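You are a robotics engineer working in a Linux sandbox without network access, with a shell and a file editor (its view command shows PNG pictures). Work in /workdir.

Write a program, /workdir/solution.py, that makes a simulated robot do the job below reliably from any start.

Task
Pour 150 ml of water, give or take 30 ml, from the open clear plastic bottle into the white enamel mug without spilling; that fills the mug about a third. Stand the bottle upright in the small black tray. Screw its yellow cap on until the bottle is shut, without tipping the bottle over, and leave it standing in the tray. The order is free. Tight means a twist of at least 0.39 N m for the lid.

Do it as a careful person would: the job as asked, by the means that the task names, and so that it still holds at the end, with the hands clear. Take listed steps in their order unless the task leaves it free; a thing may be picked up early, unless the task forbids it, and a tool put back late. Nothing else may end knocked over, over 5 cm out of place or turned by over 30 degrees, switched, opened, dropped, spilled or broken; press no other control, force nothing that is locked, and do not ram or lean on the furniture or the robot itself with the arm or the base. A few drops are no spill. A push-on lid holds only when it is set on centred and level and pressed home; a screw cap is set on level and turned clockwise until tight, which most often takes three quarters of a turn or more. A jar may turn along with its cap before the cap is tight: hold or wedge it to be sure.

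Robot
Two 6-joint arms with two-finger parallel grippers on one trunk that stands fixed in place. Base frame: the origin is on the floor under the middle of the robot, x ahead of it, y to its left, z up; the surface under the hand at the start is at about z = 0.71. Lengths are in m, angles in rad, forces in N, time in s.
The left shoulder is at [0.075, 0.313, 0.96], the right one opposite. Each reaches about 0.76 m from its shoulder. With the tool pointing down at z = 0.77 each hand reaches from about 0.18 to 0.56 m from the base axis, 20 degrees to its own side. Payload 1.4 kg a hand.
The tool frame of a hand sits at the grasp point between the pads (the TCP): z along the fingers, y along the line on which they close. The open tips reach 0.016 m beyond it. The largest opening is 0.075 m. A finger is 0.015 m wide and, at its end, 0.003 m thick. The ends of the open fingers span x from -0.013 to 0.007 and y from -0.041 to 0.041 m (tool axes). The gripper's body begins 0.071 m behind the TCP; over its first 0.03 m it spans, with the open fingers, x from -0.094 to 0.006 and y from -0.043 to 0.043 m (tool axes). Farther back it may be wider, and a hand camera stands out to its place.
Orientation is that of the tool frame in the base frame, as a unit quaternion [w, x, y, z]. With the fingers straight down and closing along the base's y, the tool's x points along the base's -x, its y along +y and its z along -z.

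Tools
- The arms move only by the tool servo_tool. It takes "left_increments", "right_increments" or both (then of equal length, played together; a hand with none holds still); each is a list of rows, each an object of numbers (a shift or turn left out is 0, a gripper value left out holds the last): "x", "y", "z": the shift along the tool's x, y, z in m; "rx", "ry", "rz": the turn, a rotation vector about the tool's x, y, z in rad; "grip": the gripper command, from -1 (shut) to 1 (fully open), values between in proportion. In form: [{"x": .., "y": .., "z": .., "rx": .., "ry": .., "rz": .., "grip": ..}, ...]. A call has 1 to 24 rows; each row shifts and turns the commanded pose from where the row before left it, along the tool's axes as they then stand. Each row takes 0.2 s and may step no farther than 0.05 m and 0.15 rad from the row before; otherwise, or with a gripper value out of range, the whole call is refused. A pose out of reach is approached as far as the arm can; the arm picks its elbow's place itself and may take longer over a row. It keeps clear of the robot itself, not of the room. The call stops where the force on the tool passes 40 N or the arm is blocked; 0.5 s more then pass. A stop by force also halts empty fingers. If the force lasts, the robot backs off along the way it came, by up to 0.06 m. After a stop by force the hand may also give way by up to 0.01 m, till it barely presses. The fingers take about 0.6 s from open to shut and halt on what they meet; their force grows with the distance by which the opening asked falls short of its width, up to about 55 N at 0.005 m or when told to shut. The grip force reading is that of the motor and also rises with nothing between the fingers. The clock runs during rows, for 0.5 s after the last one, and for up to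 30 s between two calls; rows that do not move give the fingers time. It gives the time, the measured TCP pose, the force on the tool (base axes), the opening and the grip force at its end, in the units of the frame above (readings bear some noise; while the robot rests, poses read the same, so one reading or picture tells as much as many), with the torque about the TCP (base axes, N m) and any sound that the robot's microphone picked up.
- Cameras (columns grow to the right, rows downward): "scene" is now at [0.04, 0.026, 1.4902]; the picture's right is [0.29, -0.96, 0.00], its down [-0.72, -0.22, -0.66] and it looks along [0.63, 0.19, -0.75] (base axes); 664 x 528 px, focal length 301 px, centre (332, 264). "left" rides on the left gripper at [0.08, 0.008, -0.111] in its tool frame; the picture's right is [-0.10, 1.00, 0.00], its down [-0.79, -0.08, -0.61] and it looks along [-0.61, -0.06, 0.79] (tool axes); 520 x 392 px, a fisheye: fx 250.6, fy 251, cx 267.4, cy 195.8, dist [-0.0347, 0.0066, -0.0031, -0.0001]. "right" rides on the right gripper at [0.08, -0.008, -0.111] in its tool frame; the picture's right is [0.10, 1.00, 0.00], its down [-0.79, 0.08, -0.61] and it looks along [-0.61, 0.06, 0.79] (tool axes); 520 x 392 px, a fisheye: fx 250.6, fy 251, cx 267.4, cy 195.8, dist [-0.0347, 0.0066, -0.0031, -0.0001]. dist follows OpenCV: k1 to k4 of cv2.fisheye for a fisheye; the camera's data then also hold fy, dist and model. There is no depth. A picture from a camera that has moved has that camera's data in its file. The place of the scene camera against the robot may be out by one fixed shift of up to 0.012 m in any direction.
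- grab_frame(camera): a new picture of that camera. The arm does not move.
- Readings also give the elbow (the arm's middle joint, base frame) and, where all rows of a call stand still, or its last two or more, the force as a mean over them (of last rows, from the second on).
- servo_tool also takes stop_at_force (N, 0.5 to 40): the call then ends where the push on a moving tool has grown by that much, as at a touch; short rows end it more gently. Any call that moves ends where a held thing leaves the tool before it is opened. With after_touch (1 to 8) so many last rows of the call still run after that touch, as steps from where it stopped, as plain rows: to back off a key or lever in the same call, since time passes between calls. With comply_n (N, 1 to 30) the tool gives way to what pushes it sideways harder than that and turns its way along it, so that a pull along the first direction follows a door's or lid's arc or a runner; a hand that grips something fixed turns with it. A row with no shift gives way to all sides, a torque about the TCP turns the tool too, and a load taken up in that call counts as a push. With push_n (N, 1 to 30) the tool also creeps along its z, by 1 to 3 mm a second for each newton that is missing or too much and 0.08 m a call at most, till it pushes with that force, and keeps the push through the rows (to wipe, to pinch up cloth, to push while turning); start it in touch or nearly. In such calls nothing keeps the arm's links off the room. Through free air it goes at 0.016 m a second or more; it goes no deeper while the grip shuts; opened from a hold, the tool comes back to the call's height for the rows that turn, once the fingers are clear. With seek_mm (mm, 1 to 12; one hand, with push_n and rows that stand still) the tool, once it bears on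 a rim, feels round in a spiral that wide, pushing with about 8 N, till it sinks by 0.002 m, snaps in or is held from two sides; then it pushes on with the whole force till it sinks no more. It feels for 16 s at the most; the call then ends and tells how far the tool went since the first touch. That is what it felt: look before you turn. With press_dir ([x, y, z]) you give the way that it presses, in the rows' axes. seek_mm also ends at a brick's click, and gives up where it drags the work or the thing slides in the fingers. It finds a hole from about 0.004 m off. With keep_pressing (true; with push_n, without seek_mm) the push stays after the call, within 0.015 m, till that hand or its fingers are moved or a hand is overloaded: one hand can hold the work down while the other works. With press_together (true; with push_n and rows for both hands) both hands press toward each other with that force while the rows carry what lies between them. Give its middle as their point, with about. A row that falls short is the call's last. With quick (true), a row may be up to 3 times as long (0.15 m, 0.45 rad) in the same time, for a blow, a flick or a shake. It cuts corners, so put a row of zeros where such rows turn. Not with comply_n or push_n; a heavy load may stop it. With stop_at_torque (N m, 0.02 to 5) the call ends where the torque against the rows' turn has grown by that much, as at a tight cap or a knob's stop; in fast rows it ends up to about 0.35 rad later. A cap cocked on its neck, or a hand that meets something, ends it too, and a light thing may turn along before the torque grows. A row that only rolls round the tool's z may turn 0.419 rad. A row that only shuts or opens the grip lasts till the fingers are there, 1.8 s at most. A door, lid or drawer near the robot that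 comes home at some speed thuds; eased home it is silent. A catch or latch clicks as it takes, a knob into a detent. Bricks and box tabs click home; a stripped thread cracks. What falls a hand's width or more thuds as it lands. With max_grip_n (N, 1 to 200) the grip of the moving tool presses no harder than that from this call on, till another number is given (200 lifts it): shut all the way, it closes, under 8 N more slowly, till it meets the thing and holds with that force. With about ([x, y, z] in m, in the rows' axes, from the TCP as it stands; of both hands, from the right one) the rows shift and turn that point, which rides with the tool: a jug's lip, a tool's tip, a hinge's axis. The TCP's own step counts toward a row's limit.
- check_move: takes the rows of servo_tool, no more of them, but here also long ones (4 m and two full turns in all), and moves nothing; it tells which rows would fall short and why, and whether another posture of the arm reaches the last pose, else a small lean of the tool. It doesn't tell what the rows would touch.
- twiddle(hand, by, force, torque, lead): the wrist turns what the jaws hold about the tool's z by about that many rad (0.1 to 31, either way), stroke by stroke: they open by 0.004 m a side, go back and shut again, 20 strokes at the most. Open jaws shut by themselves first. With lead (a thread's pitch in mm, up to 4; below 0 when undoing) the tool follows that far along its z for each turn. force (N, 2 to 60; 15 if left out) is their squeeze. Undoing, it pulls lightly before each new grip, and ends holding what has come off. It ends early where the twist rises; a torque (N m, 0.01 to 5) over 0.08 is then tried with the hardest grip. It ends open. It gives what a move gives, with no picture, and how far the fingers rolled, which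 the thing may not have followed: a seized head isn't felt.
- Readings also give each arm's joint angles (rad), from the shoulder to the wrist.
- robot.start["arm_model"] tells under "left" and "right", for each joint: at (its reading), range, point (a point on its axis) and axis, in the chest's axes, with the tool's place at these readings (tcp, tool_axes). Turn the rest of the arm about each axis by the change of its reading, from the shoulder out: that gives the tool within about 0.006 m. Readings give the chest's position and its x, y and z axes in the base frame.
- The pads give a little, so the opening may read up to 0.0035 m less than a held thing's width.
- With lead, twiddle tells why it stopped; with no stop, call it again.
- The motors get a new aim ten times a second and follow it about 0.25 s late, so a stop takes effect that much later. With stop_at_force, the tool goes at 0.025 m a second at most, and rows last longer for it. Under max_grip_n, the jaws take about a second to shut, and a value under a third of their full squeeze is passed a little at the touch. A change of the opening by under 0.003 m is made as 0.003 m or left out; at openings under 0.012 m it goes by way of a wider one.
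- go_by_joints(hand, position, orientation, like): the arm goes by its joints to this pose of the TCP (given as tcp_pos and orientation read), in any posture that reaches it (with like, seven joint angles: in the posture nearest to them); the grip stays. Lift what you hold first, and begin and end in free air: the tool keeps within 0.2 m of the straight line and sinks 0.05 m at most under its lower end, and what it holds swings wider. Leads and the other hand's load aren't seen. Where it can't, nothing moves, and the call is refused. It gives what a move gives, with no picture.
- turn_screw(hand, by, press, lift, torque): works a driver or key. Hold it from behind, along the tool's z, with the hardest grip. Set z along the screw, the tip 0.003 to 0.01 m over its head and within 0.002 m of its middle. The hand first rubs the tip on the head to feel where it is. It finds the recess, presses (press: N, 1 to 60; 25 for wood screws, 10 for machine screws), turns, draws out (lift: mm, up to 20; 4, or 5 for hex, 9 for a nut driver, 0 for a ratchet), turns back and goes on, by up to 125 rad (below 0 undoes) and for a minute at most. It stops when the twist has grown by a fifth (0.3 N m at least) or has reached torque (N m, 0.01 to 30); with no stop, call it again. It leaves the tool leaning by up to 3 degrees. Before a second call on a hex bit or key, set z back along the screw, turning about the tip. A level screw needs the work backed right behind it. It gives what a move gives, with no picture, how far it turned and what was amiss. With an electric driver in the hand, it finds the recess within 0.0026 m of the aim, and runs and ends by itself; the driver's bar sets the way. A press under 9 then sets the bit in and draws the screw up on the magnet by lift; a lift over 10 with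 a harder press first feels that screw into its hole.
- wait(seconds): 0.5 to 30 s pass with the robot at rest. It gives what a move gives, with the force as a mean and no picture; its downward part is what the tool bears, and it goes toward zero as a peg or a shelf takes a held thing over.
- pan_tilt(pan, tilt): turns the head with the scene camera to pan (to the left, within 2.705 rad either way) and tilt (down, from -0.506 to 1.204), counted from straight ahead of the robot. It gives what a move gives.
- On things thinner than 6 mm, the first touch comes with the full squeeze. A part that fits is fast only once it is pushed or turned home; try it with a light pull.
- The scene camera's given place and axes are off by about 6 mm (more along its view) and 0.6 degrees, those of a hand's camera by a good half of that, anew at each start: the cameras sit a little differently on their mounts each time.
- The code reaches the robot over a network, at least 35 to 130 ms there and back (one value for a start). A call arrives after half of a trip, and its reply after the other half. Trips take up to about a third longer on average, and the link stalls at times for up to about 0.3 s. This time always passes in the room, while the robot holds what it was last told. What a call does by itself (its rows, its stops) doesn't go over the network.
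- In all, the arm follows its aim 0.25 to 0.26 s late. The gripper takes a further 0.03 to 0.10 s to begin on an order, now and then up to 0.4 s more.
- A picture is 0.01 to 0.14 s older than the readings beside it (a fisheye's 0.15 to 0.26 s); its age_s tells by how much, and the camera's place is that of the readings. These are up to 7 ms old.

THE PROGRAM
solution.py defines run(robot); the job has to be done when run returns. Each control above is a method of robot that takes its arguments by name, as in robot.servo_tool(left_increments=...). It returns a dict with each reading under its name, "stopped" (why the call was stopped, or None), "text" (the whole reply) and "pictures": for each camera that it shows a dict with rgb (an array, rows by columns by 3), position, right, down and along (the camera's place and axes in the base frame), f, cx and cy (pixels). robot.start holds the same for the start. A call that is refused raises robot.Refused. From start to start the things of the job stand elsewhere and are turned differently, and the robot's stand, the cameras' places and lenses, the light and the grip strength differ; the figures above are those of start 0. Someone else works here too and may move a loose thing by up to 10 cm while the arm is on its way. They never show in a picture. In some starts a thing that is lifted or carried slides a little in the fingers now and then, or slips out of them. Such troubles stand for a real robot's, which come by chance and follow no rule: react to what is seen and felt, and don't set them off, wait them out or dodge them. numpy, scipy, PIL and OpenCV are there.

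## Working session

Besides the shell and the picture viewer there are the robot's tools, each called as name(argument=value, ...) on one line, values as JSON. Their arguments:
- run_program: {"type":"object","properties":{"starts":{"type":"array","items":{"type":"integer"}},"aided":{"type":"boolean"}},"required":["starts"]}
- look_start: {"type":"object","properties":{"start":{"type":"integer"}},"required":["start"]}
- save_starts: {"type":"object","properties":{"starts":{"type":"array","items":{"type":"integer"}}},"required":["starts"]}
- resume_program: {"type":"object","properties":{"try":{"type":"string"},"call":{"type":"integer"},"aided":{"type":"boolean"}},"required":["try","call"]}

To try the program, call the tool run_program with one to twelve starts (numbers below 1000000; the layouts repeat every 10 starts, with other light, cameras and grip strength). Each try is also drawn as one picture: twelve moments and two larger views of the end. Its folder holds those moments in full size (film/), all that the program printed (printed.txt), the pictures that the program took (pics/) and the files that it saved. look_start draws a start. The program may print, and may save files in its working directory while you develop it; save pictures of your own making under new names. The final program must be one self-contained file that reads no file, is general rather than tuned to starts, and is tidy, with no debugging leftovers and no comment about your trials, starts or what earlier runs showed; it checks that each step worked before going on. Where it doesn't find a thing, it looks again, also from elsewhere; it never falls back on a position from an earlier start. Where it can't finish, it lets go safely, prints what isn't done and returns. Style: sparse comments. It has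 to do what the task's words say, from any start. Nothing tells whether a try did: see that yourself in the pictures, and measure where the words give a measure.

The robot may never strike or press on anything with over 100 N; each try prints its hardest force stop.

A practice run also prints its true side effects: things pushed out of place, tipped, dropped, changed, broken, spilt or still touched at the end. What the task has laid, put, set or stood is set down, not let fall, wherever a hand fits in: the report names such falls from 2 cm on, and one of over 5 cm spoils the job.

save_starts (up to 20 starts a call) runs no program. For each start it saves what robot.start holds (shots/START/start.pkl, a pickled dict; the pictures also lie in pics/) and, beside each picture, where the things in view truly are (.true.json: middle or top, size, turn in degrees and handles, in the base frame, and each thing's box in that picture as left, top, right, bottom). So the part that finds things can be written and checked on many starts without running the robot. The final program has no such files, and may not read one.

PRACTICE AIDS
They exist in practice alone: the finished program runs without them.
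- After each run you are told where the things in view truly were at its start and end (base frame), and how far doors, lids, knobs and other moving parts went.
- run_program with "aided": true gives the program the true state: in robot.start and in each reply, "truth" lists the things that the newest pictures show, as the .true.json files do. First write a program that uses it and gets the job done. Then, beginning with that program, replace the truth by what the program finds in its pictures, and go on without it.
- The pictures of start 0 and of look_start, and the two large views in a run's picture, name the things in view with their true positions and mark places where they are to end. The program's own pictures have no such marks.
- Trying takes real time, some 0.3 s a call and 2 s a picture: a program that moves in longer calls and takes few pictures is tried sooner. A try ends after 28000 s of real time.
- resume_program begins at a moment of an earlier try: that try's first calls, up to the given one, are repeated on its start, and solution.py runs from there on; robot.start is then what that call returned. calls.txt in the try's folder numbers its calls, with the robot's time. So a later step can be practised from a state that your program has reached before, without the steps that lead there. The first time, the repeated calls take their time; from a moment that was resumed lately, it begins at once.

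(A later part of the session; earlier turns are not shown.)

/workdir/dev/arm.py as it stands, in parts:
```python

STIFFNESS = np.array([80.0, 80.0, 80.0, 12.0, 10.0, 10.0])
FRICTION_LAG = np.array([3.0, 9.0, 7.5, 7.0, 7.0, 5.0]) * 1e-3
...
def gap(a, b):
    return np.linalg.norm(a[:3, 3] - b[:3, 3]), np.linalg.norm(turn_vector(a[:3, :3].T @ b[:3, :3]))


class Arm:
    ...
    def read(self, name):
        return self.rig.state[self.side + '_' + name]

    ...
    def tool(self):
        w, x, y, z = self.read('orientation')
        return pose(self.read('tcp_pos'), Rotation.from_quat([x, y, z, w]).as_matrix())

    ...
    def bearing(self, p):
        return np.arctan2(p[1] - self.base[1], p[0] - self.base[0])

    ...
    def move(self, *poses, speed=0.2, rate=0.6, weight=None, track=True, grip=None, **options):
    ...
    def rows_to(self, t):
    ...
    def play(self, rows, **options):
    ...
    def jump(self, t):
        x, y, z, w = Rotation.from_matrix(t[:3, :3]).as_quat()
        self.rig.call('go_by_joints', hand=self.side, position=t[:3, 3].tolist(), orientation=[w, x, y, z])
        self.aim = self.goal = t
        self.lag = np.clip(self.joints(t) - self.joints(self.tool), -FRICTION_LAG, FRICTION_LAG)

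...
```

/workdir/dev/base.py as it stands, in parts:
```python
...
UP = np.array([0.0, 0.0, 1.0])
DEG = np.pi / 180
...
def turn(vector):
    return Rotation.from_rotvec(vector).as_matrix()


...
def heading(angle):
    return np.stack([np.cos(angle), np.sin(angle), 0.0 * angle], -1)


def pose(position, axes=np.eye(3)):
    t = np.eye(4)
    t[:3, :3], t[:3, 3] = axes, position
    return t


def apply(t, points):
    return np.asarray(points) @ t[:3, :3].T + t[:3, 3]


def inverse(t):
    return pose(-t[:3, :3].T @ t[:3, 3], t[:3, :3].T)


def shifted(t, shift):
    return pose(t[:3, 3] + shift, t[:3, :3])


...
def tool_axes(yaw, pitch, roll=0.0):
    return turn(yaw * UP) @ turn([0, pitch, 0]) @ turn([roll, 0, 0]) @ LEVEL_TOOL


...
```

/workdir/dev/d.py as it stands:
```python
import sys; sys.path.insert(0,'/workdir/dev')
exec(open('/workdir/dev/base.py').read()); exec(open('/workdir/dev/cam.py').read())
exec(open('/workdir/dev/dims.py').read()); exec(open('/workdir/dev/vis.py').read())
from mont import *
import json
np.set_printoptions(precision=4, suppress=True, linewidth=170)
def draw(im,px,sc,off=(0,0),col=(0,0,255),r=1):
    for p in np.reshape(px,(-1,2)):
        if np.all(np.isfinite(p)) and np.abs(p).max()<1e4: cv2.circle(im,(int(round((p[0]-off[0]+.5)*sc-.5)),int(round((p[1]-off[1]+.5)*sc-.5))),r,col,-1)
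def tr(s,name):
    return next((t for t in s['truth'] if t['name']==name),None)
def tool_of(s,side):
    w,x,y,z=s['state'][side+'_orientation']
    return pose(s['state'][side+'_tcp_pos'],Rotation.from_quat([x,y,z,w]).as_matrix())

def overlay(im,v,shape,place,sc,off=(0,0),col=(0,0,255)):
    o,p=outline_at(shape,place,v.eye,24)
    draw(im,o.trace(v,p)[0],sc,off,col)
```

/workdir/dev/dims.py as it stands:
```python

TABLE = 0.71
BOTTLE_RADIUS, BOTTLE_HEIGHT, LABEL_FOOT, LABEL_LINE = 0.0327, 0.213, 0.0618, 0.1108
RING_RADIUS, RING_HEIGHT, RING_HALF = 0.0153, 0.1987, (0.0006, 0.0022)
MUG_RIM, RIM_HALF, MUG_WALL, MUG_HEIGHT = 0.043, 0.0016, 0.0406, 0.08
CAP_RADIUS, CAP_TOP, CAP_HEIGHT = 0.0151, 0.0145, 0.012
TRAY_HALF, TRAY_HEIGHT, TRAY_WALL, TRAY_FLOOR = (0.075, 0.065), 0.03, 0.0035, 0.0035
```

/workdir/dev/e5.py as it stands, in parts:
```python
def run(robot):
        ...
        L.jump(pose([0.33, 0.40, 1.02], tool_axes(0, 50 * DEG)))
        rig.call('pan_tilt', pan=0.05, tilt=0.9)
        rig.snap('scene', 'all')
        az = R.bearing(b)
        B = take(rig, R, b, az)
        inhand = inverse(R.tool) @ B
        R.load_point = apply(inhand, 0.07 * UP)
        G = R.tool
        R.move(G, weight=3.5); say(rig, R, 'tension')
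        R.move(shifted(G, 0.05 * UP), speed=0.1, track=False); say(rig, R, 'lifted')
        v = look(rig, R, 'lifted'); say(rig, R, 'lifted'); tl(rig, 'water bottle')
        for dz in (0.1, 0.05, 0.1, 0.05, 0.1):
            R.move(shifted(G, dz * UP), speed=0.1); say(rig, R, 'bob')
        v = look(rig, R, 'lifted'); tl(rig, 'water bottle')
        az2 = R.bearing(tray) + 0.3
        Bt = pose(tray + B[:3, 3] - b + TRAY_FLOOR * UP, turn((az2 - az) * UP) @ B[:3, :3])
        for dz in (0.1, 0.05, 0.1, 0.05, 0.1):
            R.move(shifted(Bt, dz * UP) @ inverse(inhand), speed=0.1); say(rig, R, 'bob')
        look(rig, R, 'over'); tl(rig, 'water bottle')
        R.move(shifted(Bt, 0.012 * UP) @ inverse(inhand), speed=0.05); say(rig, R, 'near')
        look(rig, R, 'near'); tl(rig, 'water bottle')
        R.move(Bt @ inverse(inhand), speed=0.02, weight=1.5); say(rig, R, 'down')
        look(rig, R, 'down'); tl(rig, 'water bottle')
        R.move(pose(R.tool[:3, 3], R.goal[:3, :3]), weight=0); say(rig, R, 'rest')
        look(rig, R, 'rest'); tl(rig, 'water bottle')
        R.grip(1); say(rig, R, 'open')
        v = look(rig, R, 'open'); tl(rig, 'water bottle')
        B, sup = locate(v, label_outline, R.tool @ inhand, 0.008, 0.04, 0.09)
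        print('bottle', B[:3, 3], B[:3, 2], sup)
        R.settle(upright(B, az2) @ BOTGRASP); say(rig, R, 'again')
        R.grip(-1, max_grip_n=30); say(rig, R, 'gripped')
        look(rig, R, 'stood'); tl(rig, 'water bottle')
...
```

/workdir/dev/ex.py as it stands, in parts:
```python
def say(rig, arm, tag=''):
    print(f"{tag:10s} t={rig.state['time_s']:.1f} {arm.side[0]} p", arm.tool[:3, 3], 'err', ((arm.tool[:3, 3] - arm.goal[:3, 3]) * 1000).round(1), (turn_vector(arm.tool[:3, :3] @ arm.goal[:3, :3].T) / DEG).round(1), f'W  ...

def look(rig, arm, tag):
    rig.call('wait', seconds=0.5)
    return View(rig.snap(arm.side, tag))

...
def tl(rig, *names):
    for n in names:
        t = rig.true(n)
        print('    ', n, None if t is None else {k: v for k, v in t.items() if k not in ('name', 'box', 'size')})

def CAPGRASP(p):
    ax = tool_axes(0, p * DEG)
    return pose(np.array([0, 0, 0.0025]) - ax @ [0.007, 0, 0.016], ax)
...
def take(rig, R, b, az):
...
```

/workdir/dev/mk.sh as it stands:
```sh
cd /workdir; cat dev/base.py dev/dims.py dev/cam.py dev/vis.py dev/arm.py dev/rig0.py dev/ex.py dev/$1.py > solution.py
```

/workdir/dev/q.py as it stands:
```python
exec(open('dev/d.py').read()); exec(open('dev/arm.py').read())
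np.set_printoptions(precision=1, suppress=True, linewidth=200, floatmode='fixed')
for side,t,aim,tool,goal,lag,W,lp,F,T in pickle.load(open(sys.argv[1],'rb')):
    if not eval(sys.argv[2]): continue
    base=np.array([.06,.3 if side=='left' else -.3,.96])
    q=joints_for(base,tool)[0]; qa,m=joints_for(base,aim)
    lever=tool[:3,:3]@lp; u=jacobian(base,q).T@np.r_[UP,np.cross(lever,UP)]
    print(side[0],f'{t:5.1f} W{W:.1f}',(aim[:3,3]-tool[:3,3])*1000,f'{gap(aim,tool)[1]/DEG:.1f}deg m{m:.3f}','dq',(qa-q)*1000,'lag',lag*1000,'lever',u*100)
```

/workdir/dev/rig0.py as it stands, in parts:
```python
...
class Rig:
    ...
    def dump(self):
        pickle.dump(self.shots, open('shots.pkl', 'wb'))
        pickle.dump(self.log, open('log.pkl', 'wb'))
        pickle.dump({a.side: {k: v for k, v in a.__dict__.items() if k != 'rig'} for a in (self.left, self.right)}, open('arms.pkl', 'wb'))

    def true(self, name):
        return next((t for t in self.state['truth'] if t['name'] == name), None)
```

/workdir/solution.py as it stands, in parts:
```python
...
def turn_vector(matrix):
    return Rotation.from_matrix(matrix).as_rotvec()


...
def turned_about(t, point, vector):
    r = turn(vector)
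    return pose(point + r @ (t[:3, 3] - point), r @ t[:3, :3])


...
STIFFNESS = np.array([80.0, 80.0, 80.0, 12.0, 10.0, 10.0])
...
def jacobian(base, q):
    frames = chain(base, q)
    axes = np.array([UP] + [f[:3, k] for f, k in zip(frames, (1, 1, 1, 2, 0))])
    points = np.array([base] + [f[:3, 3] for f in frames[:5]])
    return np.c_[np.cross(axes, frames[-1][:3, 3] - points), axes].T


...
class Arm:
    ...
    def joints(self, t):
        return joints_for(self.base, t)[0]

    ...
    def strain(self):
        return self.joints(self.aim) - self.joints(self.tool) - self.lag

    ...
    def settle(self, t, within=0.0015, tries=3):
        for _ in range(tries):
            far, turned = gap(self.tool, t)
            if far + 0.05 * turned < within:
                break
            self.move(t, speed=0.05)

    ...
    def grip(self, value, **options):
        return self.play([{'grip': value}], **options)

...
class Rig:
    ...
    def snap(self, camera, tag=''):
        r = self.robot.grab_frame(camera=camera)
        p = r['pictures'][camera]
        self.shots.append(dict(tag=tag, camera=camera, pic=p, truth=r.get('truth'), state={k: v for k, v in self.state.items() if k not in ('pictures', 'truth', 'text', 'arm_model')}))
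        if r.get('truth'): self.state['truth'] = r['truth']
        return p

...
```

run_program(starts=[0], aided=true)

```text
start 0: the program ran to its end; ended at 73 s after 49 calls; force stops 0; side effects: water bottle is still touched; water bottle does not stay where it was left; picture: runs/010_start0/film.png
truly, at the start (base frame, m): water bottle middle [0.539, 0.193, 0.816], turned -158.0 degrees; enamel mug middle [0.624, -0.088, 0.75], turned -89.0 degrees; small tray middle [0.489, -0.07, 0.725], turned 99.0 degrees; scrap scale tare button middle [0.429, -0.32, 0.729], slid to -0.0 (shut 0.0, open 0.002); scrap scale middle [0.515, -0.265, 0.719], turned -90.0 degrees; finished copper bundle middle [0.5, -0.46, 0.737], turned -105.0 degrees; copper bin middle [0.52, -0.455, 0.752], turned -90.0 degrees; finished copper bundle middle [0.585, -0.45, 0.737], turned -80.0 degrees; copper wire ball middle [0.421, 0.487, 0.728], turned -62.0 degrees; plain winding frame middle [0.5, 0.581, 0.791], turned -53.0 degrees; plastic bin middle [0.52, -0.625, 0.752], turned -90.0 degrees; nearly stripped stator middle [0.533, 0.606, 0.791], turned -53.0 degrees; pliers handle middle [0.769, -0.212, 0.721], turned to 0.0 degrees (shut 0.0, open 32.0); copper wire middle [0.557, 0.544, 0.771]; terminal winding frame middle [0.566, 0.631, 0.792], turned -53.0 degrees; lid middle [0.62, 0.03, 0.716], turned -90.0 degrees
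truly, at the end (base frame, m): water bottle middle [0.529, 0.191, 0.97], turned -157.0 degrees; enamel mug middle [0.624, -0.088, 0.75], turned -89.0 degrees; small tray middle [0.489, -0.07, 0.725], turned 99.0 degrees; lid middle [0.62, 0.03, 0.716], turned -90.0 degrees; copper wire ball middle [0.421, 0.487, 0.728], turned -62.0 degrees; plain winding frame middle [0.5, 0.581, 0.791], turned -53.0 degrees; copper wire middle [0.557, 0.544, 0.771]; nearly stripped stator middle [0.533, 0.606, 0.791], turned -53.0 degrees; spring clip middle [0.813, 0.158, 0.726], turned -60.0 degrees; terminal winding frame middle [0.566, 0.631, 0.792], turned -53.0 degrees
truly, parts that move: scrap scale tare button slides from 0 (shut) to 2 (open) mm: -0 at the start, -0 to -0 on the way, -0 at the end; pliers handle turns from 0 (shut) to 32 (open) degrees: 0 at the start, 0 to 0 on the way, 0 at the end
13 0.9249] err [-0.3 -0.4 -4.5] [-0.5  0.6 -0.1] W 5.44 F [ 2.6  3.1 -6. ] T [-0.01  0.01  0.03] w 0.0597 25.9 None 
bob0.1     t=53.6 r p [0.3689 0.0325 0.9731] err [0.7 0.8 3.7] [ 0.6 -0.6 -0. ] W 4.85 F [-0.2  1.  -7.6] T [ 0.15 -0.08  0.05] w 0.0597 26.3 None 
bob0.1     t=54.8 r p [0.3668 0.0309 0.9151] err [-1.4 -0.8 -4.3] [-0.5  0.5  0.3] W 5.14 F [0.7 0.2 0.1] T [-0.1   0.1  -0.02] w 0.0597 26.3 None 
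bob0.15    t=55.7 r p [0.3693 0.033  0.9724] err [1.1 1.3 3. ] [ 0.5 -0.6  0. ] W 4.49 F [-0.9 -1.2 -8.2] T [ 0.13 -0.1   0.05] w 0.0597 26.9 None 
bob0.15    t=56.7 r p [0.367  0.029  0.9138] err [-1.2 -2.7 -5.6] [-1.1  1.  -0.4] W 5.70 F [ 0.1 -0.1 -1. ] T [-0.14  0.08 -0.01] w 0.0597 26.3 None 
back       t=59.8 r p [0.5351 0.2051 0.9406] err [-0.4  1.3 11.2] [ 1.1 -1.1 -0. ] W 4.65 F [-10.  -10.   -3.3] T [ 0.13 -0.12 -0.01] w 0.0597 26.7 None 
   TEXT stopped in row 5 (right hand): the arm was blocked; the commanded pose is now the measured one
STOPPED right stopped in row 5 (right hand): the arm was blocked; the commanded pose is now the measured one
up         t=61.9 r p [0.5276 0.1968 0.9218] err [0. 0. 0.] [0. 0. 0.] W 4.65 F [-0.2  0.1 -1.3] T [ 0.08 -0.08 -0.01] w 0.0597 26.9 stopped in row 5 (right hand): the arm was blocked; the commanded pose is now the measured one 
zero       t=63.6 r p [0.5276 0.1967 0.9214] err [ 0.  -0.1 -0.4] [0. 0. 0.] W 4.61 F [ 0.8  1.9 -1.4] T [ 0.07 -0.05 -0.01] w 0.0597 26.1 None 
zero       t=65.4 r p [0.5275 0.1967 0.921 ] err [-0.1 -0.1 -0.8] [-0.   0.1 -0. ] W 4.65 F [-0.5  1.2 -2.6] T [ 0.08 -0.09  0.02] w 0.0597 26.4 None 
zero       t=67.2 r p [0.5275 0.1966 0.9207] err [-0.1 -0.2 -1.1] [-0.   0.1 -0. ] W 4.62 F [ 0.6  1.6 -2.5] T [ 0.09 -0.04 -0.01] w 0.0597 26.6 None 
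fast       t=68.9 r p [0.5371 0.2043 1.0152] err [  1.6   0.5 -14.2] [-1.   0.6 -0.1] W 5.00 F [-2.8 -3.3 -7.6] T [ 0.17 -0.07  0.  ] w 0.0597 26.7 None 
down       t=70.7 r p [0.5343 0.2048 0.9879] err [-1.2  1.   8.5] [ 0.7 -0.5  0.1] W 4.58 F [ 0.5  1.  -1.4] T [-0.08  0.   -0.03] w 0.0597 26.5 None 
   TEXT stopped in row 7 (right hand): the arm was blocked; the commanded pose is now the measured one
STOPPED right stopped in row 7 (right hand): the arm was blocked; the commanded pose is now the measured one
up         t=73.1 r p [0.5305 0.1975 0.9822] err [0. 0. 0.] [0. 0. 0.] W 4.58 F [ 1.1  1.3 -1. ] T [ 0.16 -0.1   0.06] w 0.0597 26.3 stopped in row 7 (right hand): the arm was blocked; the commanded pose is now the measured one
```

```bash
cd /workdir; grep -n -E "tension|lifted|shift|bob|STOP" runs/010_start0/printed.txt | head -14| cut -c1-150; python3 dev/q.py runs/010_start0/log.pkl "t>19"
```

```text
11:tension    t=21.6 r p [0.5356 0.2047 0.8321] err [0.1 0.9 2.7] [ 0.1 -0.3  0. ] W 4.29 F [ 0.3  0.1 -5.8] T [ 0.11 -0.12 -0.03] w 0.0597 26.3 None 
12:lifted     t=24.1 r p [0.5342 0.2029 0.8813] err [-1.3 -0.9 -8.1] [-0.8  0.6  0. ] W 4.78 F [ 2.4  3.2 -6.6] T [ 0.09 -0.1  -0.03] w 0.0597 26.5 No
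14:STOPPED right stopped in row 9 (right hand): the arm was blocked; the commanded pose is now the measured one
15:shift      t=27.0 r p [0.5291 0.1955 0.8928] err [0. 0. 0.] [0. 0. 0.] W 4.78 F [ 0.2  0.8 -1.9] T [ 0.05 -0.1   0.  ] w 0.0597 26.9 stopped in row
17:STOPPED right stopped in row 13 (right hand): the arm was blocked; the commanded pose is now the measured one
18:bob0.03    t=30.6 r p [0.5275 0.1948 0.9171] err [0. 0. 0.] [0. 0. 0.] W 4.78 F [ 1.4  1.  -2.1] T [ 0.12 -0.12 -0.01] w 0.0597 26.4 stopped in row
19:bob0.03    t=31.8 r p [0.5361 0.2029 0.9181] err [ 0.6 -0.9 -1.3] [-0.  -0.1 -0.1] W 4.61 F [ 0.2  0.5 -1.7] T [-0.06  0.05 -0.02] w 0.0597 26.3 No
21:STOPPED right stopped in row 6 (right hand): the arm was blocked; the commanded pose is now the measured one
22:bob0.05    t=34.1 r p [0.5275 0.197  0.9217] err [0. 0. 0.] [0. 0. 0.] W 4.61 F [ 1.3  0.6 -1.9] T [ 0.09 -0.11 -0.02] w 0.0597 26.7 stopped in row
23:bob0.05    t=35.0 r p [0.536  0.2023 0.916 ] err [ 0.5 -1.5 -3.4] [-0.4  0.4 -0.3] W 5.01 F [ 0.8  2.1 -2. ] T [-0.09  0.03  0.04] w 0.0597 26.3 No
24:bob0.07    t=36.4 r p [0.5351 0.2055 0.9636] err [-0.4  1.7 -5.8] [-0.   0.1  0.3] W 4.76 F [-3.  -4.1 -7. ] T [ 0.17 -0.14 -0.07] w 0.0597 26.5 No
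25:bob0.07    t=37.9 r p [0.5348 0.204  0.9209] err [-0.7  0.2  1.5] [-0.3  0.2 -0.2] W 5.17 F [ 5.4  6.  -3.9] T [-0.1   0.12  0.08] w 0.0597 26.5 No
26:shift      t=42.4 r p [0.4516 0.1181 0.9236] err [-0.3  0.3 -5.8] [-0.4  0.1 -0.2] W 5.07 F [ 3.5  3.2 -5.5] T [-0.08  0.04  0.02] w 0.0597 26.7 No
27:bob0.05    t=44.0 r p [0.4523 0.1174 0.9687] err [ 0.4 -0.4 -0.7] [0.  0.1 0.1] W 5.05 F [-0.5  0.4 -6.9] T [ 0.08 -0.17 -0.01] w 0.0597 26.5 None 
r  21.6 W4.2 [ 8.1 13.1 55.9] 8.2deg m0.066 dq [  2.2 -35.9 -30.1 -77.4   8.6   1.6] lag [ 3.0 -6.1 -7.5  7.0  1.7 -5.0] lever [  0.0 -67.2 -43.1 -22.8   0.0   0.3]
r  24.1 W4.2 [ 7.0 11.4 66.3] 9.2deg m0.069 dq [  2.5 -51.6 -26.7 -81.8   5.7   0.2] lag [ 3.0 -9.0 -0.6  7.0  1.7 -5.0] lever [  0.0 -66.9 -44.4 -22.6   0.0   0.3]
r  27.0 W4.8 [ 13.0  16.6 107.0] 16.0deg m0.065 dq [   2.7  -73.8  -41.5 -164.4   -0.4    4.9] lag [-0.8 -9.0 -7.5  7.0  5.2  4.6] lever [  0.0 -65.7 -44.1 -21.3   0.1   0.4]
r  30.6 W4.8 [ 12.8  15.3 122.2] 17.4deg m0.059 dq [   1.7  -87.7  -56.6 -159.2    1.2   -5.7] lag [ 3.0 -9.0 -7.5  7.0 -7.0 -5.0] lever [  0.0 -65.5 -44.5 -21.0  -0.0   0.3]
r  31.8 W4.8 [ 7.3  7.7 54.5] 8.5deg m0.068 dq [ -1.8 -32.6 -23.2 -91.9   7.9  -1.5] lag [-3.0  9.0  7.5 -7.0  7.0 -5.0] lever [  0.0 -67.1 -45.5 -22.8   0.0   0.3]
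r  34.1 W4.6 [ 10.3  15.4 117.6] 16.7deg m0.058 dq [   3.1  -86.3  -50.4 -155.3    2.8    8.0] lag [ 3.0 -9.0 -7.5  7.0  7.0  4.6] lever [  0.0 -65.6 -44.8 -21.1   0.0   0.3]
r  35.0 W4.6 [ 8.6  6.7 54.4] 8.8deg m0.068 dq [  -1.9  -32.2  -18.5 -102.7   -2.5    1.9] lag [-3.0  9.0  7.5 -7.0 -7.0  2.1] lever [  0.0 -67.0 -45.4 -22.7   0.0   0.3]
r  36.4 W5.0 [ 3.2  6.6 77.8] 10.1deg m0.059 dq [  2.1 -62.6 -36.0 -77.2   5.0  -4.8] lag [ 2.4 -9.0 -7.5  7.0  7.0 -5.0] lever [  0.0 -67.2 -46.8 -22.8   0.0   0.3]
r  37.9 W4.8 [ 9.9  4.9 56.8] 9.1deg m0.068 dq [  -4.6  -35.3  -17.2 -105.8   -3.0   -4.2] lag [-2.2  9.0  7.5 -7.0 -7.0 -5.0] lever [  0.0 -67.1 -45.6 -22.7  -0.0   0.3]
r  42.4 W5.2 [ 7.0  8.7 63.5] 10.0deg m0.062 dq [  0.1 -58.0 -19.2 -97.5   3.1   4.3] lag [ 3.0 -9.0  7.5 -7.0 -3.3  0.0] lever [  0.0 -55.1 -41.0 -22.7  -0.0   0.3]
r  44.0 W5.1 [ 7.1  7.5 66.2] 10.0deg m0.078 dq [ -2.4 -54.0 -35.8 -85.0   6.6   7.0] lag [-3.0 -9.0 -7.5  7.0  7.0  5.0] lever [  0.0 -55.1 -43.5 -22.8   0.0   0.3]
r  45.5 W5.1 [ 8.0  8.9 47.5] 8.4deg m0.059 dq [ -0.2 -27.9 -20.9 -98.6   2.5  -2.3] lag [ 3.0  9.0  7.5 -7.0 -7.0 -1.5] lever [  0.0 -55.1 -40.8 -22.8  -0.0   0.3]
r  46.7 W4.9 [ 7.4  7.6 62.1] 9.1deg m0.078 dq [ -3.4 -50.0 -40.9 -67.3  11.6  -4.2] lag [-3.0 -9.0 -7.5  7.0  7.0 -5.0] lever [  0.0 -55.2 -43.5 -22.9   0.0   0.3]
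r  47.9 W4.3 [ 9.0  9.8 49.7] 8.6deg m0.061 dq [ -0.9 -31.9 -23.7 -94.6   3.4  -0.7] lag [ 3.0  9.0  7.5 -7.0  3.5 -2.5] lever [  0.0 -54.9 -40.4 -22.6   0.0   0.3]
r  52.4 W4.9 [ 7.9  8.9 50.3] 9.6deg m0.043 dq [   2.3  -43.6  -14.8 -108.8   -6.2    4.5] lag [ 3.0 -9.0  7.5 -7.0 -7.0  5.0] lever [  0.0 -43.0 -37.3 -22.6  -0.0   0.3]
r  53.6 W5.4 [ 7.3  8.7 51.5] 9.0deg m0.060 dq [  1.8 -39.1 -33.7 -84.4  -0.7  -4.5] lag [ 2.8 -9.0 -7.5  7.0 -2.4 -5.0] lever [  0.0 -43.3 -41.7 -23.0  -0.0   0.3]
r  54.8 W4.8 [ 8.8  9.5 41.3] 8.3deg m0.038 dq [   0.7  -24.1  -18.6 -101.7   -1.4   -4.0] lag [-0.2  9.0  7.5 -7.0  4.4 -4.9] lever [  0.0 -43.0 -36.2 -22.6  -0.0   0.3]
r  55.7 W5.1 [ 7.5  7.8 50.4] 8.6deg m0.061 dq [  3.1 -41.4 -33.3 -75.8  -9.7  -2.2] lag [ 3.0 -9.0 -7.5  7.0 -7.0 -5.0] lever [  0.0 -43.4 -41.6 -22.9  -0.0   0.3]
r  56.7 W4.5 [ 8.8 10.4 40.4] 8.5deg m0.038 dq [   1.6  -16.6  -16.5 -115.5   -2.1    3.3] lag [ 1.7  9.0  7.5 -7.0 -7.0  2.3] lever [  0.0 -42.8 -36.2 -22.5  -0.0   0.3]
r  59.8 W5.7 [ 9.8  7.1 57.8] 8.7deg m0.064 dq [ -5.4 -23.9 -47.4 -81.3   9.9  -2.3] lag [-3.0  9.0 -7.5  7.0  7.0 -5.0] lever [  0.0 -67.3 -46.3 -23.1   0.0   0.3]
r  61.9 W4.6 [ 15.2  12.3 117.0] 16.4deg m0.058 dq [  -4.2  -79.5  -64.7 -142.8    1.8    1.4] lag [-3.0 -9.0 -7.5  7.0  7.0 -0.5] lever [  0.0 -65.7 -44.8 -21.2   0.1   0.3]
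r  63.6 W4.6 [ 7.6  8.2 45.2] 7.0deg m0.063 dq [  0.1 -29.5 -19.6 -73.7  -0.1   0.0] lag [-0.0  9.0  7.5  7.0 -0.3 -1.5] lever [  0.0 -65.7 -44.8 -21.2   0.1   0.3]
r  65.4 W4.6 [ 7.7  8.2 45.6] 7.1deg m0.063 dq [ -0.1 -29.9 -19.4 -74.5   0.5  -0.7] lag [-0.0  9.0  7.5  7.0 -0.3 -1.5] lever [  0.0 -65.6 -44.8 -21.2   0.1   0.3]
r  67.2 W4.6 [ 7.7  8.3 45.9] 7.1deg m0.063 dq [  0.0 -30.1 -20.4 -73.4   0.4  -0.6] lag [-0.0  9.0  7.5  7.0 -0.3 -1.5] lever [  0.0 -65.6 -44.8 -21.2   0.1   0.3]
r  68.9 W4.6 [ 0.5  1.8 83.4] 10.6deg m0.043 dq [  2.4 -70.0 -36.4 -78.6  -4.5  -0.5] lag [ 1.9 -9.0 -7.5  7.0 -7.0 -5.0] lever [  0.0 -67.2 -47.6 -22.5   0.0   0.3]
r  70.7 W5.0 [ 3.3  6.4 54.4] 8.5deg m0.058 dq [  1.2 -31.9 -22.7 -92.7   5.4   5.6] lag [ 3.0  9.0  7.5 -7.0  3.9  5.0] lever [  0.0 -67.2 -47.3 -23.0   0.0   0.4]
r  73.1 W4.6 [  8.7   7.0 116.5] 16.3deg m0.043 dq [  -2.6  -80.9  -60.6 -143.4    3.5   -5.8] lag [-3.0 -9.0 -7.5  7.0  4.1 -5.0] lever [  0.0 -65.9 -46.1 -21.2   0.0   0.3]
```

```bash
cd /workdir; cat > dev/e7.py <<'EOF'

def run(robot):
    rig = Rig(robot)
    L, R = rig.left, rig.right
    at = lambda n: np.array(rig.true(n)['centre']) * [1, 1, 0] + TABLE * UP
    b, c, tray = at('water bottle'), at('lid'), at('small tray')
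    def lagp(tag): print(f'{tag:14s} lag {gap(R.aim, R.tool)[0]*1000:.0f} {gap(R.aim, R.tool)[1]/DEG:.1f} z {R.tool[2,3]:.3f}')
    def raw(*steps):
        rows = []
        for d in steps: rows += R.rows_to(shifted(R.aim, d))
        R.play(rows)
    try:
        R.jump(pose([0.33, -0.40, 1.02], tool_axes(0, 50 * DEG)))
        L.jump(pose([0.33, 0.40, 1.02], tool_axes(0, 50 * DEG)))
        az = R.bearing(b)
        B = take(rig, R, b, az)
        inhand = inverse(R.tool) @ B
        R.load_point = apply(inhand, 0.07 * UP)
        G = R.tool
        R.move(G, weight=4.6)
        def reset(dx=0):
            R.move(shifted(G, 0.14 * UP + dx * heading(az)), shifted(G, 0.08 * UP + dx * heading(az)), speed=0.12); lagp('reset')
        reset(); raw(*[0.025 * UP] * 4); lagp('fast up'); raw(*[0 * UP] * 6); lagp('zero rows')
        reset(); raw(*[0.025 * UP] * 4); lagp('fast up'); raw(*[0.002 * heading(az + 1.57)] * 6); lagp('slow side')
        reset(); raw(*[0.025 * UP] * 4); lagp('fast up'); R.play(R.rows_to(R.aim @ pose([0, 0, 0], turn([0, 0, 0.03]))) + R.rows_to(R.aim @ pose([0, 0, 0], turn([0, 0, 0.03])))); lagp('roll')
        reset(); raw(*[0.006 * UP] * 18, *[-0.02 * UP] * 2); lagp('slow up, down')
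        reset(); raw(*[0.006 * UP] * 20); lagp('slow up 20')
        reset()
        for i in range(12): raw(0.005 * UP); lagp('step')
        reset(-0.08); raw(*[0.006 * UP] * 20); lagp('slow up -.08')
        reset(-0.16); raw(*[0.006 * UP] * 20); lagp('slow up -.16')
    finally:
        rig.dump()
EOF
sh dev/mk.sh e7
```

```text
(no output)
```

run_program(starts=[0], aided=true)

```text
start 0: the program ran to its end; ended at 71 s after 51 calls; force stops 0; side effects: water bottle is still touched; picture: runs/011_start0/film.png
truly, at the start (base frame, m): water bottle middle [0.539, 0.193, 0.816], turned -158.0 degrees; enamel mug middle [0.624, -0.088, 0.75], turned -89.0 degrees; small tray middle [0.489, -0.07, 0.725], turned 99.0 degrees; scrap scale tare button middle [0.429, -0.32, 0.729], slid to -0.0 (shut 0.0, open 0.002); scrap scale middle [0.515, -0.265, 0.719], turned -90.0 degrees; finished copper bundle middle [0.5, -0.46, 0.737], turned -105.0 degrees; copper bin middle [0.52, -0.455, 0.752], turned -90.0 degrees; finished copper bundle middle [0.585, -0.45, 0.737], turned -80.0 degrees; copper wire ball middle [0.421, 0.487, 0.728], turned -62.0 degrees; plain winding frame middle [0.5, 0.581, 0.791], turned -53.0 degrees; plastic bin middle [0.52, -0.625, 0.752], turned -90.0 degrees; nearly stripped stator middle [0.533, 0.606, 0.791], turned -53.0 degrees; pliers handle middle [0.769, -0.212, 0.721], turned to 0.0 degrees (shut 0.0, open 32.0); copper wire middle [0.557, 0.544, 0.771]; terminal winding frame middle [0.566, 0.631, 0.792], turned -53.0 degrees; lid middle [0.62, 0.03, 0.716], turned -90.0 degrees
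truly, at the end (base frame, m): water bottle middle [0.425, 0.083, 0.995], turned -157.0 degrees; enamel mug middle [0.624, -0.088, 0.75], turned -89.0 degrees; small tray middle [0.489, -0.07, 0.725], turned 99.0 degrees; copper wire ball middle [0.421, 0.487, 0.728], turned -62.0 degrees; lid middle [0.62, 0.03, 0.716], turned -90.0 degrees; plain winding frame middle [0.5, 0.581, 0.791], turned -53.0 degrees; copper wire middle [0.557, 0.544, 0.771]; nearly stripped stator middle [0.533, 0.606, 0.791], turned -53.0 degrees; terminal winding frame middle [0.566, 0.631, 0.792], turned -53.0 degrees
truly, parts that move: scrap scale tare button slides from 0 (shut) to 2 (open) mm: -0 at the start, -0 to -0 on the way, -0 at the end; pliers handle turns from 0 (shut) to 32 (open) degrees: 0 at the start, 0 to 0 on the way, 0 at the end
p [0.4902 0.1534 0.8481] err [ 1.6 -0.2  4.7] [ 0.2 -0.1 -0.3] W 0.15 F [-4.6 -6.3  3.7] T [ 0.08 -0.08  0.01] w 0.075 0.0 None 
bottle [0.5333 0.2083 0.7232] [-0.008  -0.0554  0.9984] [0.7333 0.7022 0.9634]
pre        t=11.3 r p [0.5036 0.1729 0.8319] err [-0.3 -0.1  0.7] [-0.  0. -0.] W 0.02 F [-4.9 -5.9  4.1] T [ 0.03 -0.09  0.05] w 0.075 0.1 None 
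pre        t=11.3 r p [0.5036 0.1729 0.8319] err [-0.3 -0.1  0.7] [-0.  0. -0.] W 0.02 F [-4.9 -5.9  4.1] T [ 0.03 -0.09  0.05] w 0.075 0.1 None 
at         t=12.7 r p [0.5356 0.2045 0.833 ] err [ 0.4 -0.7  1.8] [ 0.3 -0.2 -0. ] W -0.34 F [-8.3 -9.1  3.7] T [ 0.03 -0.09 -0.03] w 0.075 0.1 None 
at         t=15.0 r p [0.5337 0.2058 0.8296] err [-1.5  0.6 -1.6] [-0.2  0.3  0.2] W 0.16 F [1.2 0.4 2.4] T [-0.07  0.11  0.06] w 0.075 0.2 None 
gripped    t=17.6 r p [0.5355 0.2043 0.83  ] err [ 0.3 -0.9 -1.2] [-0.2 -0.1 -0.4] W -0.15 F [2.5 1.7 1.6] T [-0.09  0.18  0.02] w 0.0597 27.4 None 
     water bottle {'centre': [0.538, 0.194, 0.817], 'yaw': -157.0, 'tilt': 0, 'foot_top_z': [0.71, 0.923]}
reset          lag 44 7.7 z 0.913
fast up        lag 65 8.6 z 0.992
zero rows      lag 65 8.7 z 0.992
reset          lag 47 8.3 z 0.917
fast up        lag 66 8.7 z 0.997
slow side      lag 67 9.3 z 0.996
reset          lag 49 8.2 z 0.919
fast up        lag 66 8.7 z 1.001
roll           lag 67 9.3 z 1.001
reset          lag 49 8.2 z 0.919
slow up, down  lag 54 8.5 z 0.981
reset          lag 46 8.2 z 0.918
   TEXT stopped in row 20 (right hand): the arm was blocked; the commanded pose is now the measured one
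STOPPED right stopped in row 20 (right hand): the arm was blocked; the commanded pose is now the measured one
slow up 20     lag 46 7.0 z 0.974
reset          lag 59 8.9 z 0.904
step           lag 63 8.9 z 0.904
step           lag 68 9.0 z 0.904
step           lag 76 9.7 z 0.902
step           lag 81 10.1 z 0.901
   TEXT stopped in row 1 (right hand): the arm was blocked; the commanded pose is now the measured one
STOPPED right stopped in row 1 (right hand): the arm was blocked; the commanded pose is now the measured one
step           lag 45 6.8 z 0.868
step           lag 51 7.4 z 0.867
step           lag 59 8.1 z 0.865
step           lag 66 8.8 z 0.862
step           lag 72 9.3 z 0.862
step           lag 77 9.8 z 0.861
step           lag 76 9.6 z 0.867
step           lag 78 9.6 z 0.870
reset          lag 54 8.7 z 0.913
slow up -.08   lag 73 10.0 z 1.013
reset          lag 47 8.5 z 0.906
slow up -.16   lag 63 9.6 z 1.008
```

```bash
cd /workdir; sed -i 's/STIFFNESS = np.array(\[80.0, 80.0, 80.0, 12.0, 10.0, 10.0\])/STIFFNESS = np.array([70.0, 70.0, 70.0, 11.0, 10.0, 10.0])/' dev/arm.py; python3 - <<'EOF'
s=open('/workdir/dev/e5.py').read()
a=s.index("        R.move(G, weight=3.5)"); b=s.index("        az2 = R.bearing(tray)")
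s=s[:a]+'''        R.move(G, weight=4.0); say(rig, R, 'tension')
        R.move(shifted(G, 0.09 * UP), shifted(G, 0.06 * UP), speed=0.12, track=False); say(rig, R, 'lifted')
        v = look(rig, R, 'lifted'); say(rig, R, 'lifted'); tl(rig, 'water bottle')
'''+s[b:]
s=s.replace("for dz in (0.1, 0.05, 0.1, 0.05, 0.1):\n            R.move(shifted(Bt","for dz in (0.06,):\n            R.move(shifted(Bt")
s=s.replace("R.move(pose(R.tool[:3, 3], R.goal[:3, :3]), weight=0)","R.move(pose(R.tool[:3, 3], R.goal[:3, :3]), weight=0, track=False)")
s=s.replace("R.move(Bt @ inverse(inhand), speed=0.02, weight=1.5)","R.move(Bt @ inverse(inhand), speed=0.02, weight=2.5)")
open('/workdir/dev/e5.py','w').write(s)
EOF
sh dev/mk.sh e5
```

```text
(no output)
```

run_program(starts=[0], aided=true)

```text
start 0: the program ran to its end; ended at 66 s after 72 calls; force stops 0; side effects: water bottle is still touched; water bottle/cap is still touched; picture: runs/012_start0/film.png
truly, at the start (base frame, m): water bottle middle [0.539, 0.193, 0.816], turned -158.0 degrees; enamel mug middle [0.624, -0.088, 0.75], turned -89.0 degrees; small tray middle [0.489, -0.07, 0.725], turned 99.0 degrees; scrap scale tare button middle [0.429, -0.32, 0.729], slid to -0.0 (shut 0.0, open 0.002); scrap scale middle [0.515, -0.265, 0.719], turned -90.0 degrees; finished copper bundle middle [0.5, -0.46, 0.737], turned -105.0 degrees; copper bin middle [0.52, -0.455, 0.752], turned -90.0 degrees; finished copper bundle middle [0.585, -0.45, 0.737], turned -80.0 degrees; copper wire ball middle [0.421, 0.487, 0.728], turned -62.0 degrees; plain winding frame middle [0.5, 0.581, 0.791], turned -53.0 degrees; plastic bin middle [0.52, -0.625, 0.752], turned -90.0 degrees; nearly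 stripped stator middle [0.533, 0.606, 0.791], turned -53.0 degrees; pliers handle middle [0.769, -0.212, 0.721], turned to 0.0 degrees (shut 0.0, open 32.0); copper wire middle [0.557, 0.544, 0.771]; terminal winding frame middle [0.566, 0.631, 0.792], turned -53.0 degrees; lid middle [0.62, 0.03, 0.716], turned -90.0 degrees
truly, at the end (base frame, m): water bottle middle [0.479, -0.063, 0.821], turned -157.0 degrees; enamel mug middle [0.624, -0.088, 0.75], turned -89.0 degrees; small tray middle [0.489, -0.069, 0.725], turned 99.0 degrees; lid middle [0.484, -0.073, 0.966], turned -88.0 degrees; scrap scale middle [0.515, -0.265, 0.719], turned -90.0 degrees; pliers handle middle [0.769, -0.212, 0.721], turned to 0.0 degrees (shut 0.0, open 32.0); combination pliers middle [0.815, -0.222, 0.72], turned -138.0 degrees; spring clip middle [0.813, 0.158, 0.726], turned -60.0 degrees; copper bin middle [0.52, -0.455, 0.752], turned -90.0 degrees; finished copper bundle middle [0.585, -0.45, 0.737], turned -80.0 degrees; basin middle [0.542, -0.252, 0.419], turned -90.0 degrees
truly, parts that move: scrap scale tare button slides from 0 (shut) to 2 (open) mm: -0 at the start, -0 to -0 on the way, -0 at the end; pliers handle turns from 0 (shut) to 32 (open) degrees: 0 at the start, 0 to 0 on the way, 0 at the end
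.0556  0.7211] [-0.0111 -0.0273  0.9996] [0.7331 0.7342]
again      t=39.0 r p [ 0.4782 -0.0548  0.8289] err [-0.7  0.9 -0.3] [-0.   0.2  0.2] W 0.32 F [ 1.4  0.4 -4.6] T [-0.06  0.07 -0.08] w 0.075 0.1 None 
gripped    t=40.4 r p [ 0.4793 -0.0555  0.8295] err [0.4 0.2 0.3] [-0.2 -0.1 -0.2] W 0.31 F [ 1.5 -1.  -0.2] T [0.06 0.12 0.  ] w 0.0597 25.4 None 
     water bottle {'centre': [0.48, -0.063, 0.821], 'yaw': -157.0, 'tilt': 0, 'foot_top_z': [0.714, 0.927]}
look       t=45.4 l p [0.5464 0.0664 0.8218] err [0.3 0.8 0.6] [-0.  -0.2  0.1] W -0.31 F [ 1.7 -0.7  3.6] T [0.05 0.12 0.04] w 0.053 0.1 None 
cap [0.6237 0.0253 0.7071] [0.0039 0.006  1.    ] [0.9466 0.9988 1.    ]
look       t=47.7 l p [0.5965 0.0399 0.7592] err [0.4 1.2 2.2] [ 0.  -0.4  0.1] W -0.72 F [-10.6   5.2   2.5] T [ 0.   -0.04 -0.05] w 0.053 0.0 None 
cap [0.624  0.0272 0.7087] [0.0128 0.0027 0.9999] [0.8589 0.9574 0.995 ]
at         t=50.5 l p [0.6201 0.0301 0.7327] err [0.6 0.8 0.7] [-0.1 -0.   0.3] W -0.39 F [-9.3  4.6  1.6] T [ 0.01 -0.06  0.01] w 0.053 0.0 None 
at         t=52.8 l p [0.6186 0.0287 0.7266] err [-0.9 -0.6 -1.4] [-0.1  0.2 -0. ] W -0.25 F [-10.8   5.7   2.4] T [-0.02 -0.11  0.02] w 0.053 0.0 None 
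cap [0.6257 0.0276 0.7088] [0.0028 0.0058 1.    ] [0.6525 0.8979 0.8889]
gripped    t=55.7 l p [0.6191 0.0273 0.7277] err [-0.4 -2.  -0.3] [-0.1 -0.  -0.1] W -0.35 F [0.9 0.1 0.8] T [ 0.02  0.05 -0.05] w 0.0306 25.9 None 
     lid {'centre': [0.619, 0.027, 0.717], 'yaw': -90.0, 'tilt': 0, 'foot_top_z': [0.71, 0.723]}
lifted     t=58.2 l p [0.6155 0.0294 0.7999] err [-3.7  2.  -7.9] [ 0.6  1.1 -0.2] W 0.70 F [-6.3  4.1 -2.2] T [-0.05 -0.08 -0.02] w 0.0306 26.7 None 
     lid {'centre': [0.615, 0.029, 0.788], 'yaw': -90.0, 'tilt': 1, 'foot_top_z': [0.782, 0.795]}
above      t=61.4 l p [ 0.3742 -0.0215  0.9919] err [-0.3 -1.5 -2.4] [ 0.3  0.4 -0. ] W 0.59 F [ 3.6 -4.6  0. ] T [ 0.02  0.   -0.05] w 0.0306 26.4 None 
     lid {'centre': [0.372, -0.026, 0.981], 'yaw': -88.0, 'tilt': 0, 'foot_top_z': [0.974, 0.987]}
     water bottle {'centre': [0.479, -0.063, 0.821], 'yaw': -157.0, 'tilt': 0, 'foot_top_z': [0.714, 0.927]}
above      t=63.9 l p [ 0.486  -0.0681  0.9764] err [ 1.5 -0.1  2.1] [ 0.  -0.1  0.2] W 0.40 F [-10.8   9.5  -4.5] T [-0.03 -0.08  0.08] w 0.0306 26.1 None 
     lid {'centre': [0.484, -0.073, 0.966], 'yaw': -88.0, 'tilt': 1, 'foot_top_z': [0.959, 0.972]}
     water bottle {'centre': [0.479, -0.063, 0.821], 'yaw': -157.0, 'tilt': 0, 'foot_top_z': [0.714, 0.927]}
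```

```bash
cd /workdir; sed -n 9,32p runs/012_start0/printed.txt | cut -c1-170; tail -1 runs/012_start0/calls.txt
```

```text
gripped    t=17.1 r p [0.5365 0.2049 0.8316] err [ 1.1 -0.3  0. ] [-0.1 -0.3 -0.4] W -0.15 F [-2.3 -2.7  1.7] T [ 0.11 -0.04 -0.11] w 0.0597 27.5 None 
     water bottle {'centre': [0.538, 0.194, 0.817], 'yaw': -157.0, 'tilt': 0, 'foot_top_z': [0.71, 0.924]}
tension    t=19.6 r p [0.5374 0.2052 0.8343] err [1.  0.2 2.9] [ 0.1 -0.2 -0. ] W 3.82 F [-3.3 -3.7 -3.1] T [ 0.06 -0.17 -0.06] w 0.0595 27.1 None 
lifted     t=21.4 r p [0.535  0.2034 0.899 ] err [-1.4 -1.6  7.6] [ 0.3 -0.3 -0.2] W 3.62 F [-3.1 -3.8 -1.9] T [ 0.01 -0.08  0.  ] w 0.0595 26.7 None 
lifted     t=22.4 r p [0.5349 0.2035 0.8989] err [-1.5 -1.5  7.5] [ 0.1 -0.4 -0.2] W 3.68 F [-1.9 -1.8 -1.8] T [ 0.03 -0.05  0.05] w 0.0595 27.0 None 
     water bottle {'centre': [0.535, 0.193, 0.882], 'yaw': -157.0, 'tilt': 1, 'foot_top_z': [0.775, 0.989]}
bob        t=25.9 r p [ 0.4849 -0.0591  0.8884] err [-1.5 -1.1 -6.5] [-0.6  1.1 -0.3] W 4.56 F [ 4.3  3.2 -7.9] T [ 0.03  0.03 -0.09] w 0.0595 27.3 None 
     water bottle {'centre': [0.483, -0.066, 0.876], 'yaw': -158.0, 'tilt': 2, 'foot_top_z': [0.768, 0.983]}
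near       t=28.5 r p [ 0.487  -0.0577  0.8501] err [0.6 0.3 3.2] [-0.  -0.3 -0. ] W 4.62 F [-4.6 -1.6 -0.1] T [-0.01  0.05 -0.03] w 0.0595 26.9 None 
     water bottle {'centre': [0.485, -0.064, 0.838], 'yaw': -158.0, 'tilt': 1, 'foot_top_z': [0.731, 0.945]}
down       t=30.9 r p [ 0.4838 -0.0593  0.8322] err [-2.6 -1.3 -2.7] [-0.2  0.7  0. ] W 2.86 F [-3.3 -0.8  2.5] T [-0.07  0.08 -0.07] w 0.0595 26.5 None 
     water bottle {'centre': [0.482, -0.066, 0.821], 'yaw': -158.0, 'tilt': 1, 'foot_top_z': [0.714, 0.928]}
rest       t=33.2 r p [ 0.4818 -0.0597  0.8313] err [-2.  -0.5 -1. ] [0.2 0.1 0.1] W -0.44 F [0.9 0.5 2.9] T [-0.09  0.11  0.01] w 0.0595 26.9 None 
     water bottle {'centre': [0.481, -0.066, 0.821], 'yaw': -157.0, 'tilt': 1, 'foot_top_z': [0.714, 0.928]}
open       t=36.1 r p [ 0.4816 -0.0589  0.8317] err [-2.2  0.3 -0.6] [ 0.2 -0.   0.3] W -0.43 F [-0.4 -0.1  0.3] T [ 0.01 -0.07  0.03] w 0.075 0.1 None 
     water bottle {'centre': [0.481, -0.064, 0.82], 'yaw': -157.0, 'tilt': 0, 'foot_top_z': [0.714, 0.927]}
bottle [ 0.4773 -0.0556  0.7211] [-0.0111 -0.0273  0.9996] [0.7331 0.7342]
again      t=39.0 r p [ 0.4782 -0.0548  0.8289] err [-0.7  0.9 -0.3] [-0.   0.2  0.2] W 0.32 F [ 1.4  0.4 -4.6] T [-0.06  0.07 -0.08] w 0.075 0.1 None 
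gripped    t=40.4 r p [ 0.4793 -0.0555  0.8295] err [0.4 0.2 0.3] [-0.2 -0.1 -0.2] W 0.31 F [ 1.5 -1.  -0.2] T [0.06 0.12 0.  ] w 0.0597 25.4 None 
     water bottle {'centre': [0.48, -0.063, 0.821], 'yaw': -157.0, 'tilt': 0, 'foot_top_z': [0.714, 0.927]}
look       t=45.4 l p [0.5464 0.0664 0.8218] err [0.3 0.8 0.6] [-0.  -0.2  0.1] W -0.31 F [ 1.7 -0.7  3.6] T [0.05 0.12 0.04] w 0.053 0.1 None 
cap [0.6237 0.0253 0.7071] [0.0039 0.006  1.    ] [0.9466 0.9988 1.    ]
look       t=47.7 l p [0.5965 0.0399 0.7592] err [0.4 1.2 2.2] [ 0.  -0.4  0.1] W -0.72 F [-10.6   5.2   2.5] T [ 0.   -0.04 -0.05] w 0.053 0.0 None 
cap [0.624  0.0272 0.7087] [0.0128 0.0027 0.9999] [0.8589 0.9574 0.995 ]
72 66.1 s wait
```

```bash
cd /workdir; cat >> dev/ex.py <<'EOF'

def restore(rig, blob):
    import base64
    for side, d in pickle.loads(base64.b64decode(blob)).items():
        getattr(rig, side).__dict__.update(d)

def wrench(a, point):
    q = a.joints(a.tool)
    w = np.linalg.solve(jacobian(a.base, q).T, STIFFNESS * a.strain())
    return np.r_[w[:3], w[3:] + np.cross(a.tool[:3, 3] - point, w[:3])]
EOF
cat > dev/e8.py <<'EOF'

def run(robot):
    rig = Rig(robot); restore(rig, BLOB)
    L, R = rig.left, rig.right
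    def st(tag, pic=False):
        rig.snap('left', tag)
        c, b = rig.true('lid'), rig.true('water bottle')
        p = L.tool[:3, 3]
        print(f"{tag:8s} z {p[2]:.4f} err {((p - L.goal[:3, 3]) * 1000).round(0)} {(turn_vector(L.tool[:3, :3] @ L.goal[:3, :3].T) / DEG).round(1)} L{wrench(L, p).round(2)} R{wrench(R, p)[5]:.2f} T {L.read('wrist_torque')[2]} {R.read('wrist_torque')[2]} w {L.read('gripper_width')}",
              '| lid', c and (c['centre'], c['yaw'], c['tilt']), b and (b['centre'], b['yaw'], b['tilt']))
    try:
        st('start')
        c, b = np.array(rig.true('lid')['centre']), np.array(rig.true('water bottle')['centre'])
        T = shifted(L.tool, (b - c) * [1, 1, 0] + OFFSET - 0.02 * UP)
        L.move(T, speed=0.05); L.settle(T, 0.001); st('hover')
        L.move(shifted(T, -0.008 * UP), speed=0.02); st('near')
        L.move(shifted(T, -0.016 * UP), speed=0.02, track=False); st('touch')
        L.move(shifted(T, -0.020 * UP), speed=0.02, track=False, weight=-3); st('press')
        axis = apply(L.tool, inverse(CAPGRASP(50))[:3, 3])
        home = pose(L.tool[:3, 3], L.goal[:3, :3])
        for stroke in range(STROKES):
            for a in (20, 40, 60):
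                L.move(*[turned_about(home, axis, -x * DEG * UP) for x in (a - 15, a - 10, a - 5, a)], rate=0.45, track=False); st(f'turn{a}')
            z = L.tool[2, 3]
            L.move(pose(L.tool[:3, 3], L.tool[:3, :3]), weight=0, track=False)
            L.grip(0.2); st('open')
            home = shifted(home, (z - home[2, 3]) * UP)
            L.move(*[turned_about(home, axis, -x * DEG * UP) for x in (50, 40, 30, 20, 10, 0)], rate=0.7); L.settle(home)
            st('back')
            L.grip(-1, max_grip_n=30); L.move(home, weight=-3, track=False); st('grip')
    finally:
        rig.dump()
EOF
cat > dev/mkr.sh <<'EOF'
cd /workdir; sh dev/mk.sh $1; echo "BLOB = '$(base64 -w0 runs/$2/arms.pkl)'" >> solution.py; echo "$3" >> solution.py; python3 -c "import ast;ast.parse(open('solution.py').read())"
EOF
sh dev/mkr.sh e8 012_start0 "OFFSET=np.array([0,0,0.]); STROKES=3"
```

```text
(no output)
```

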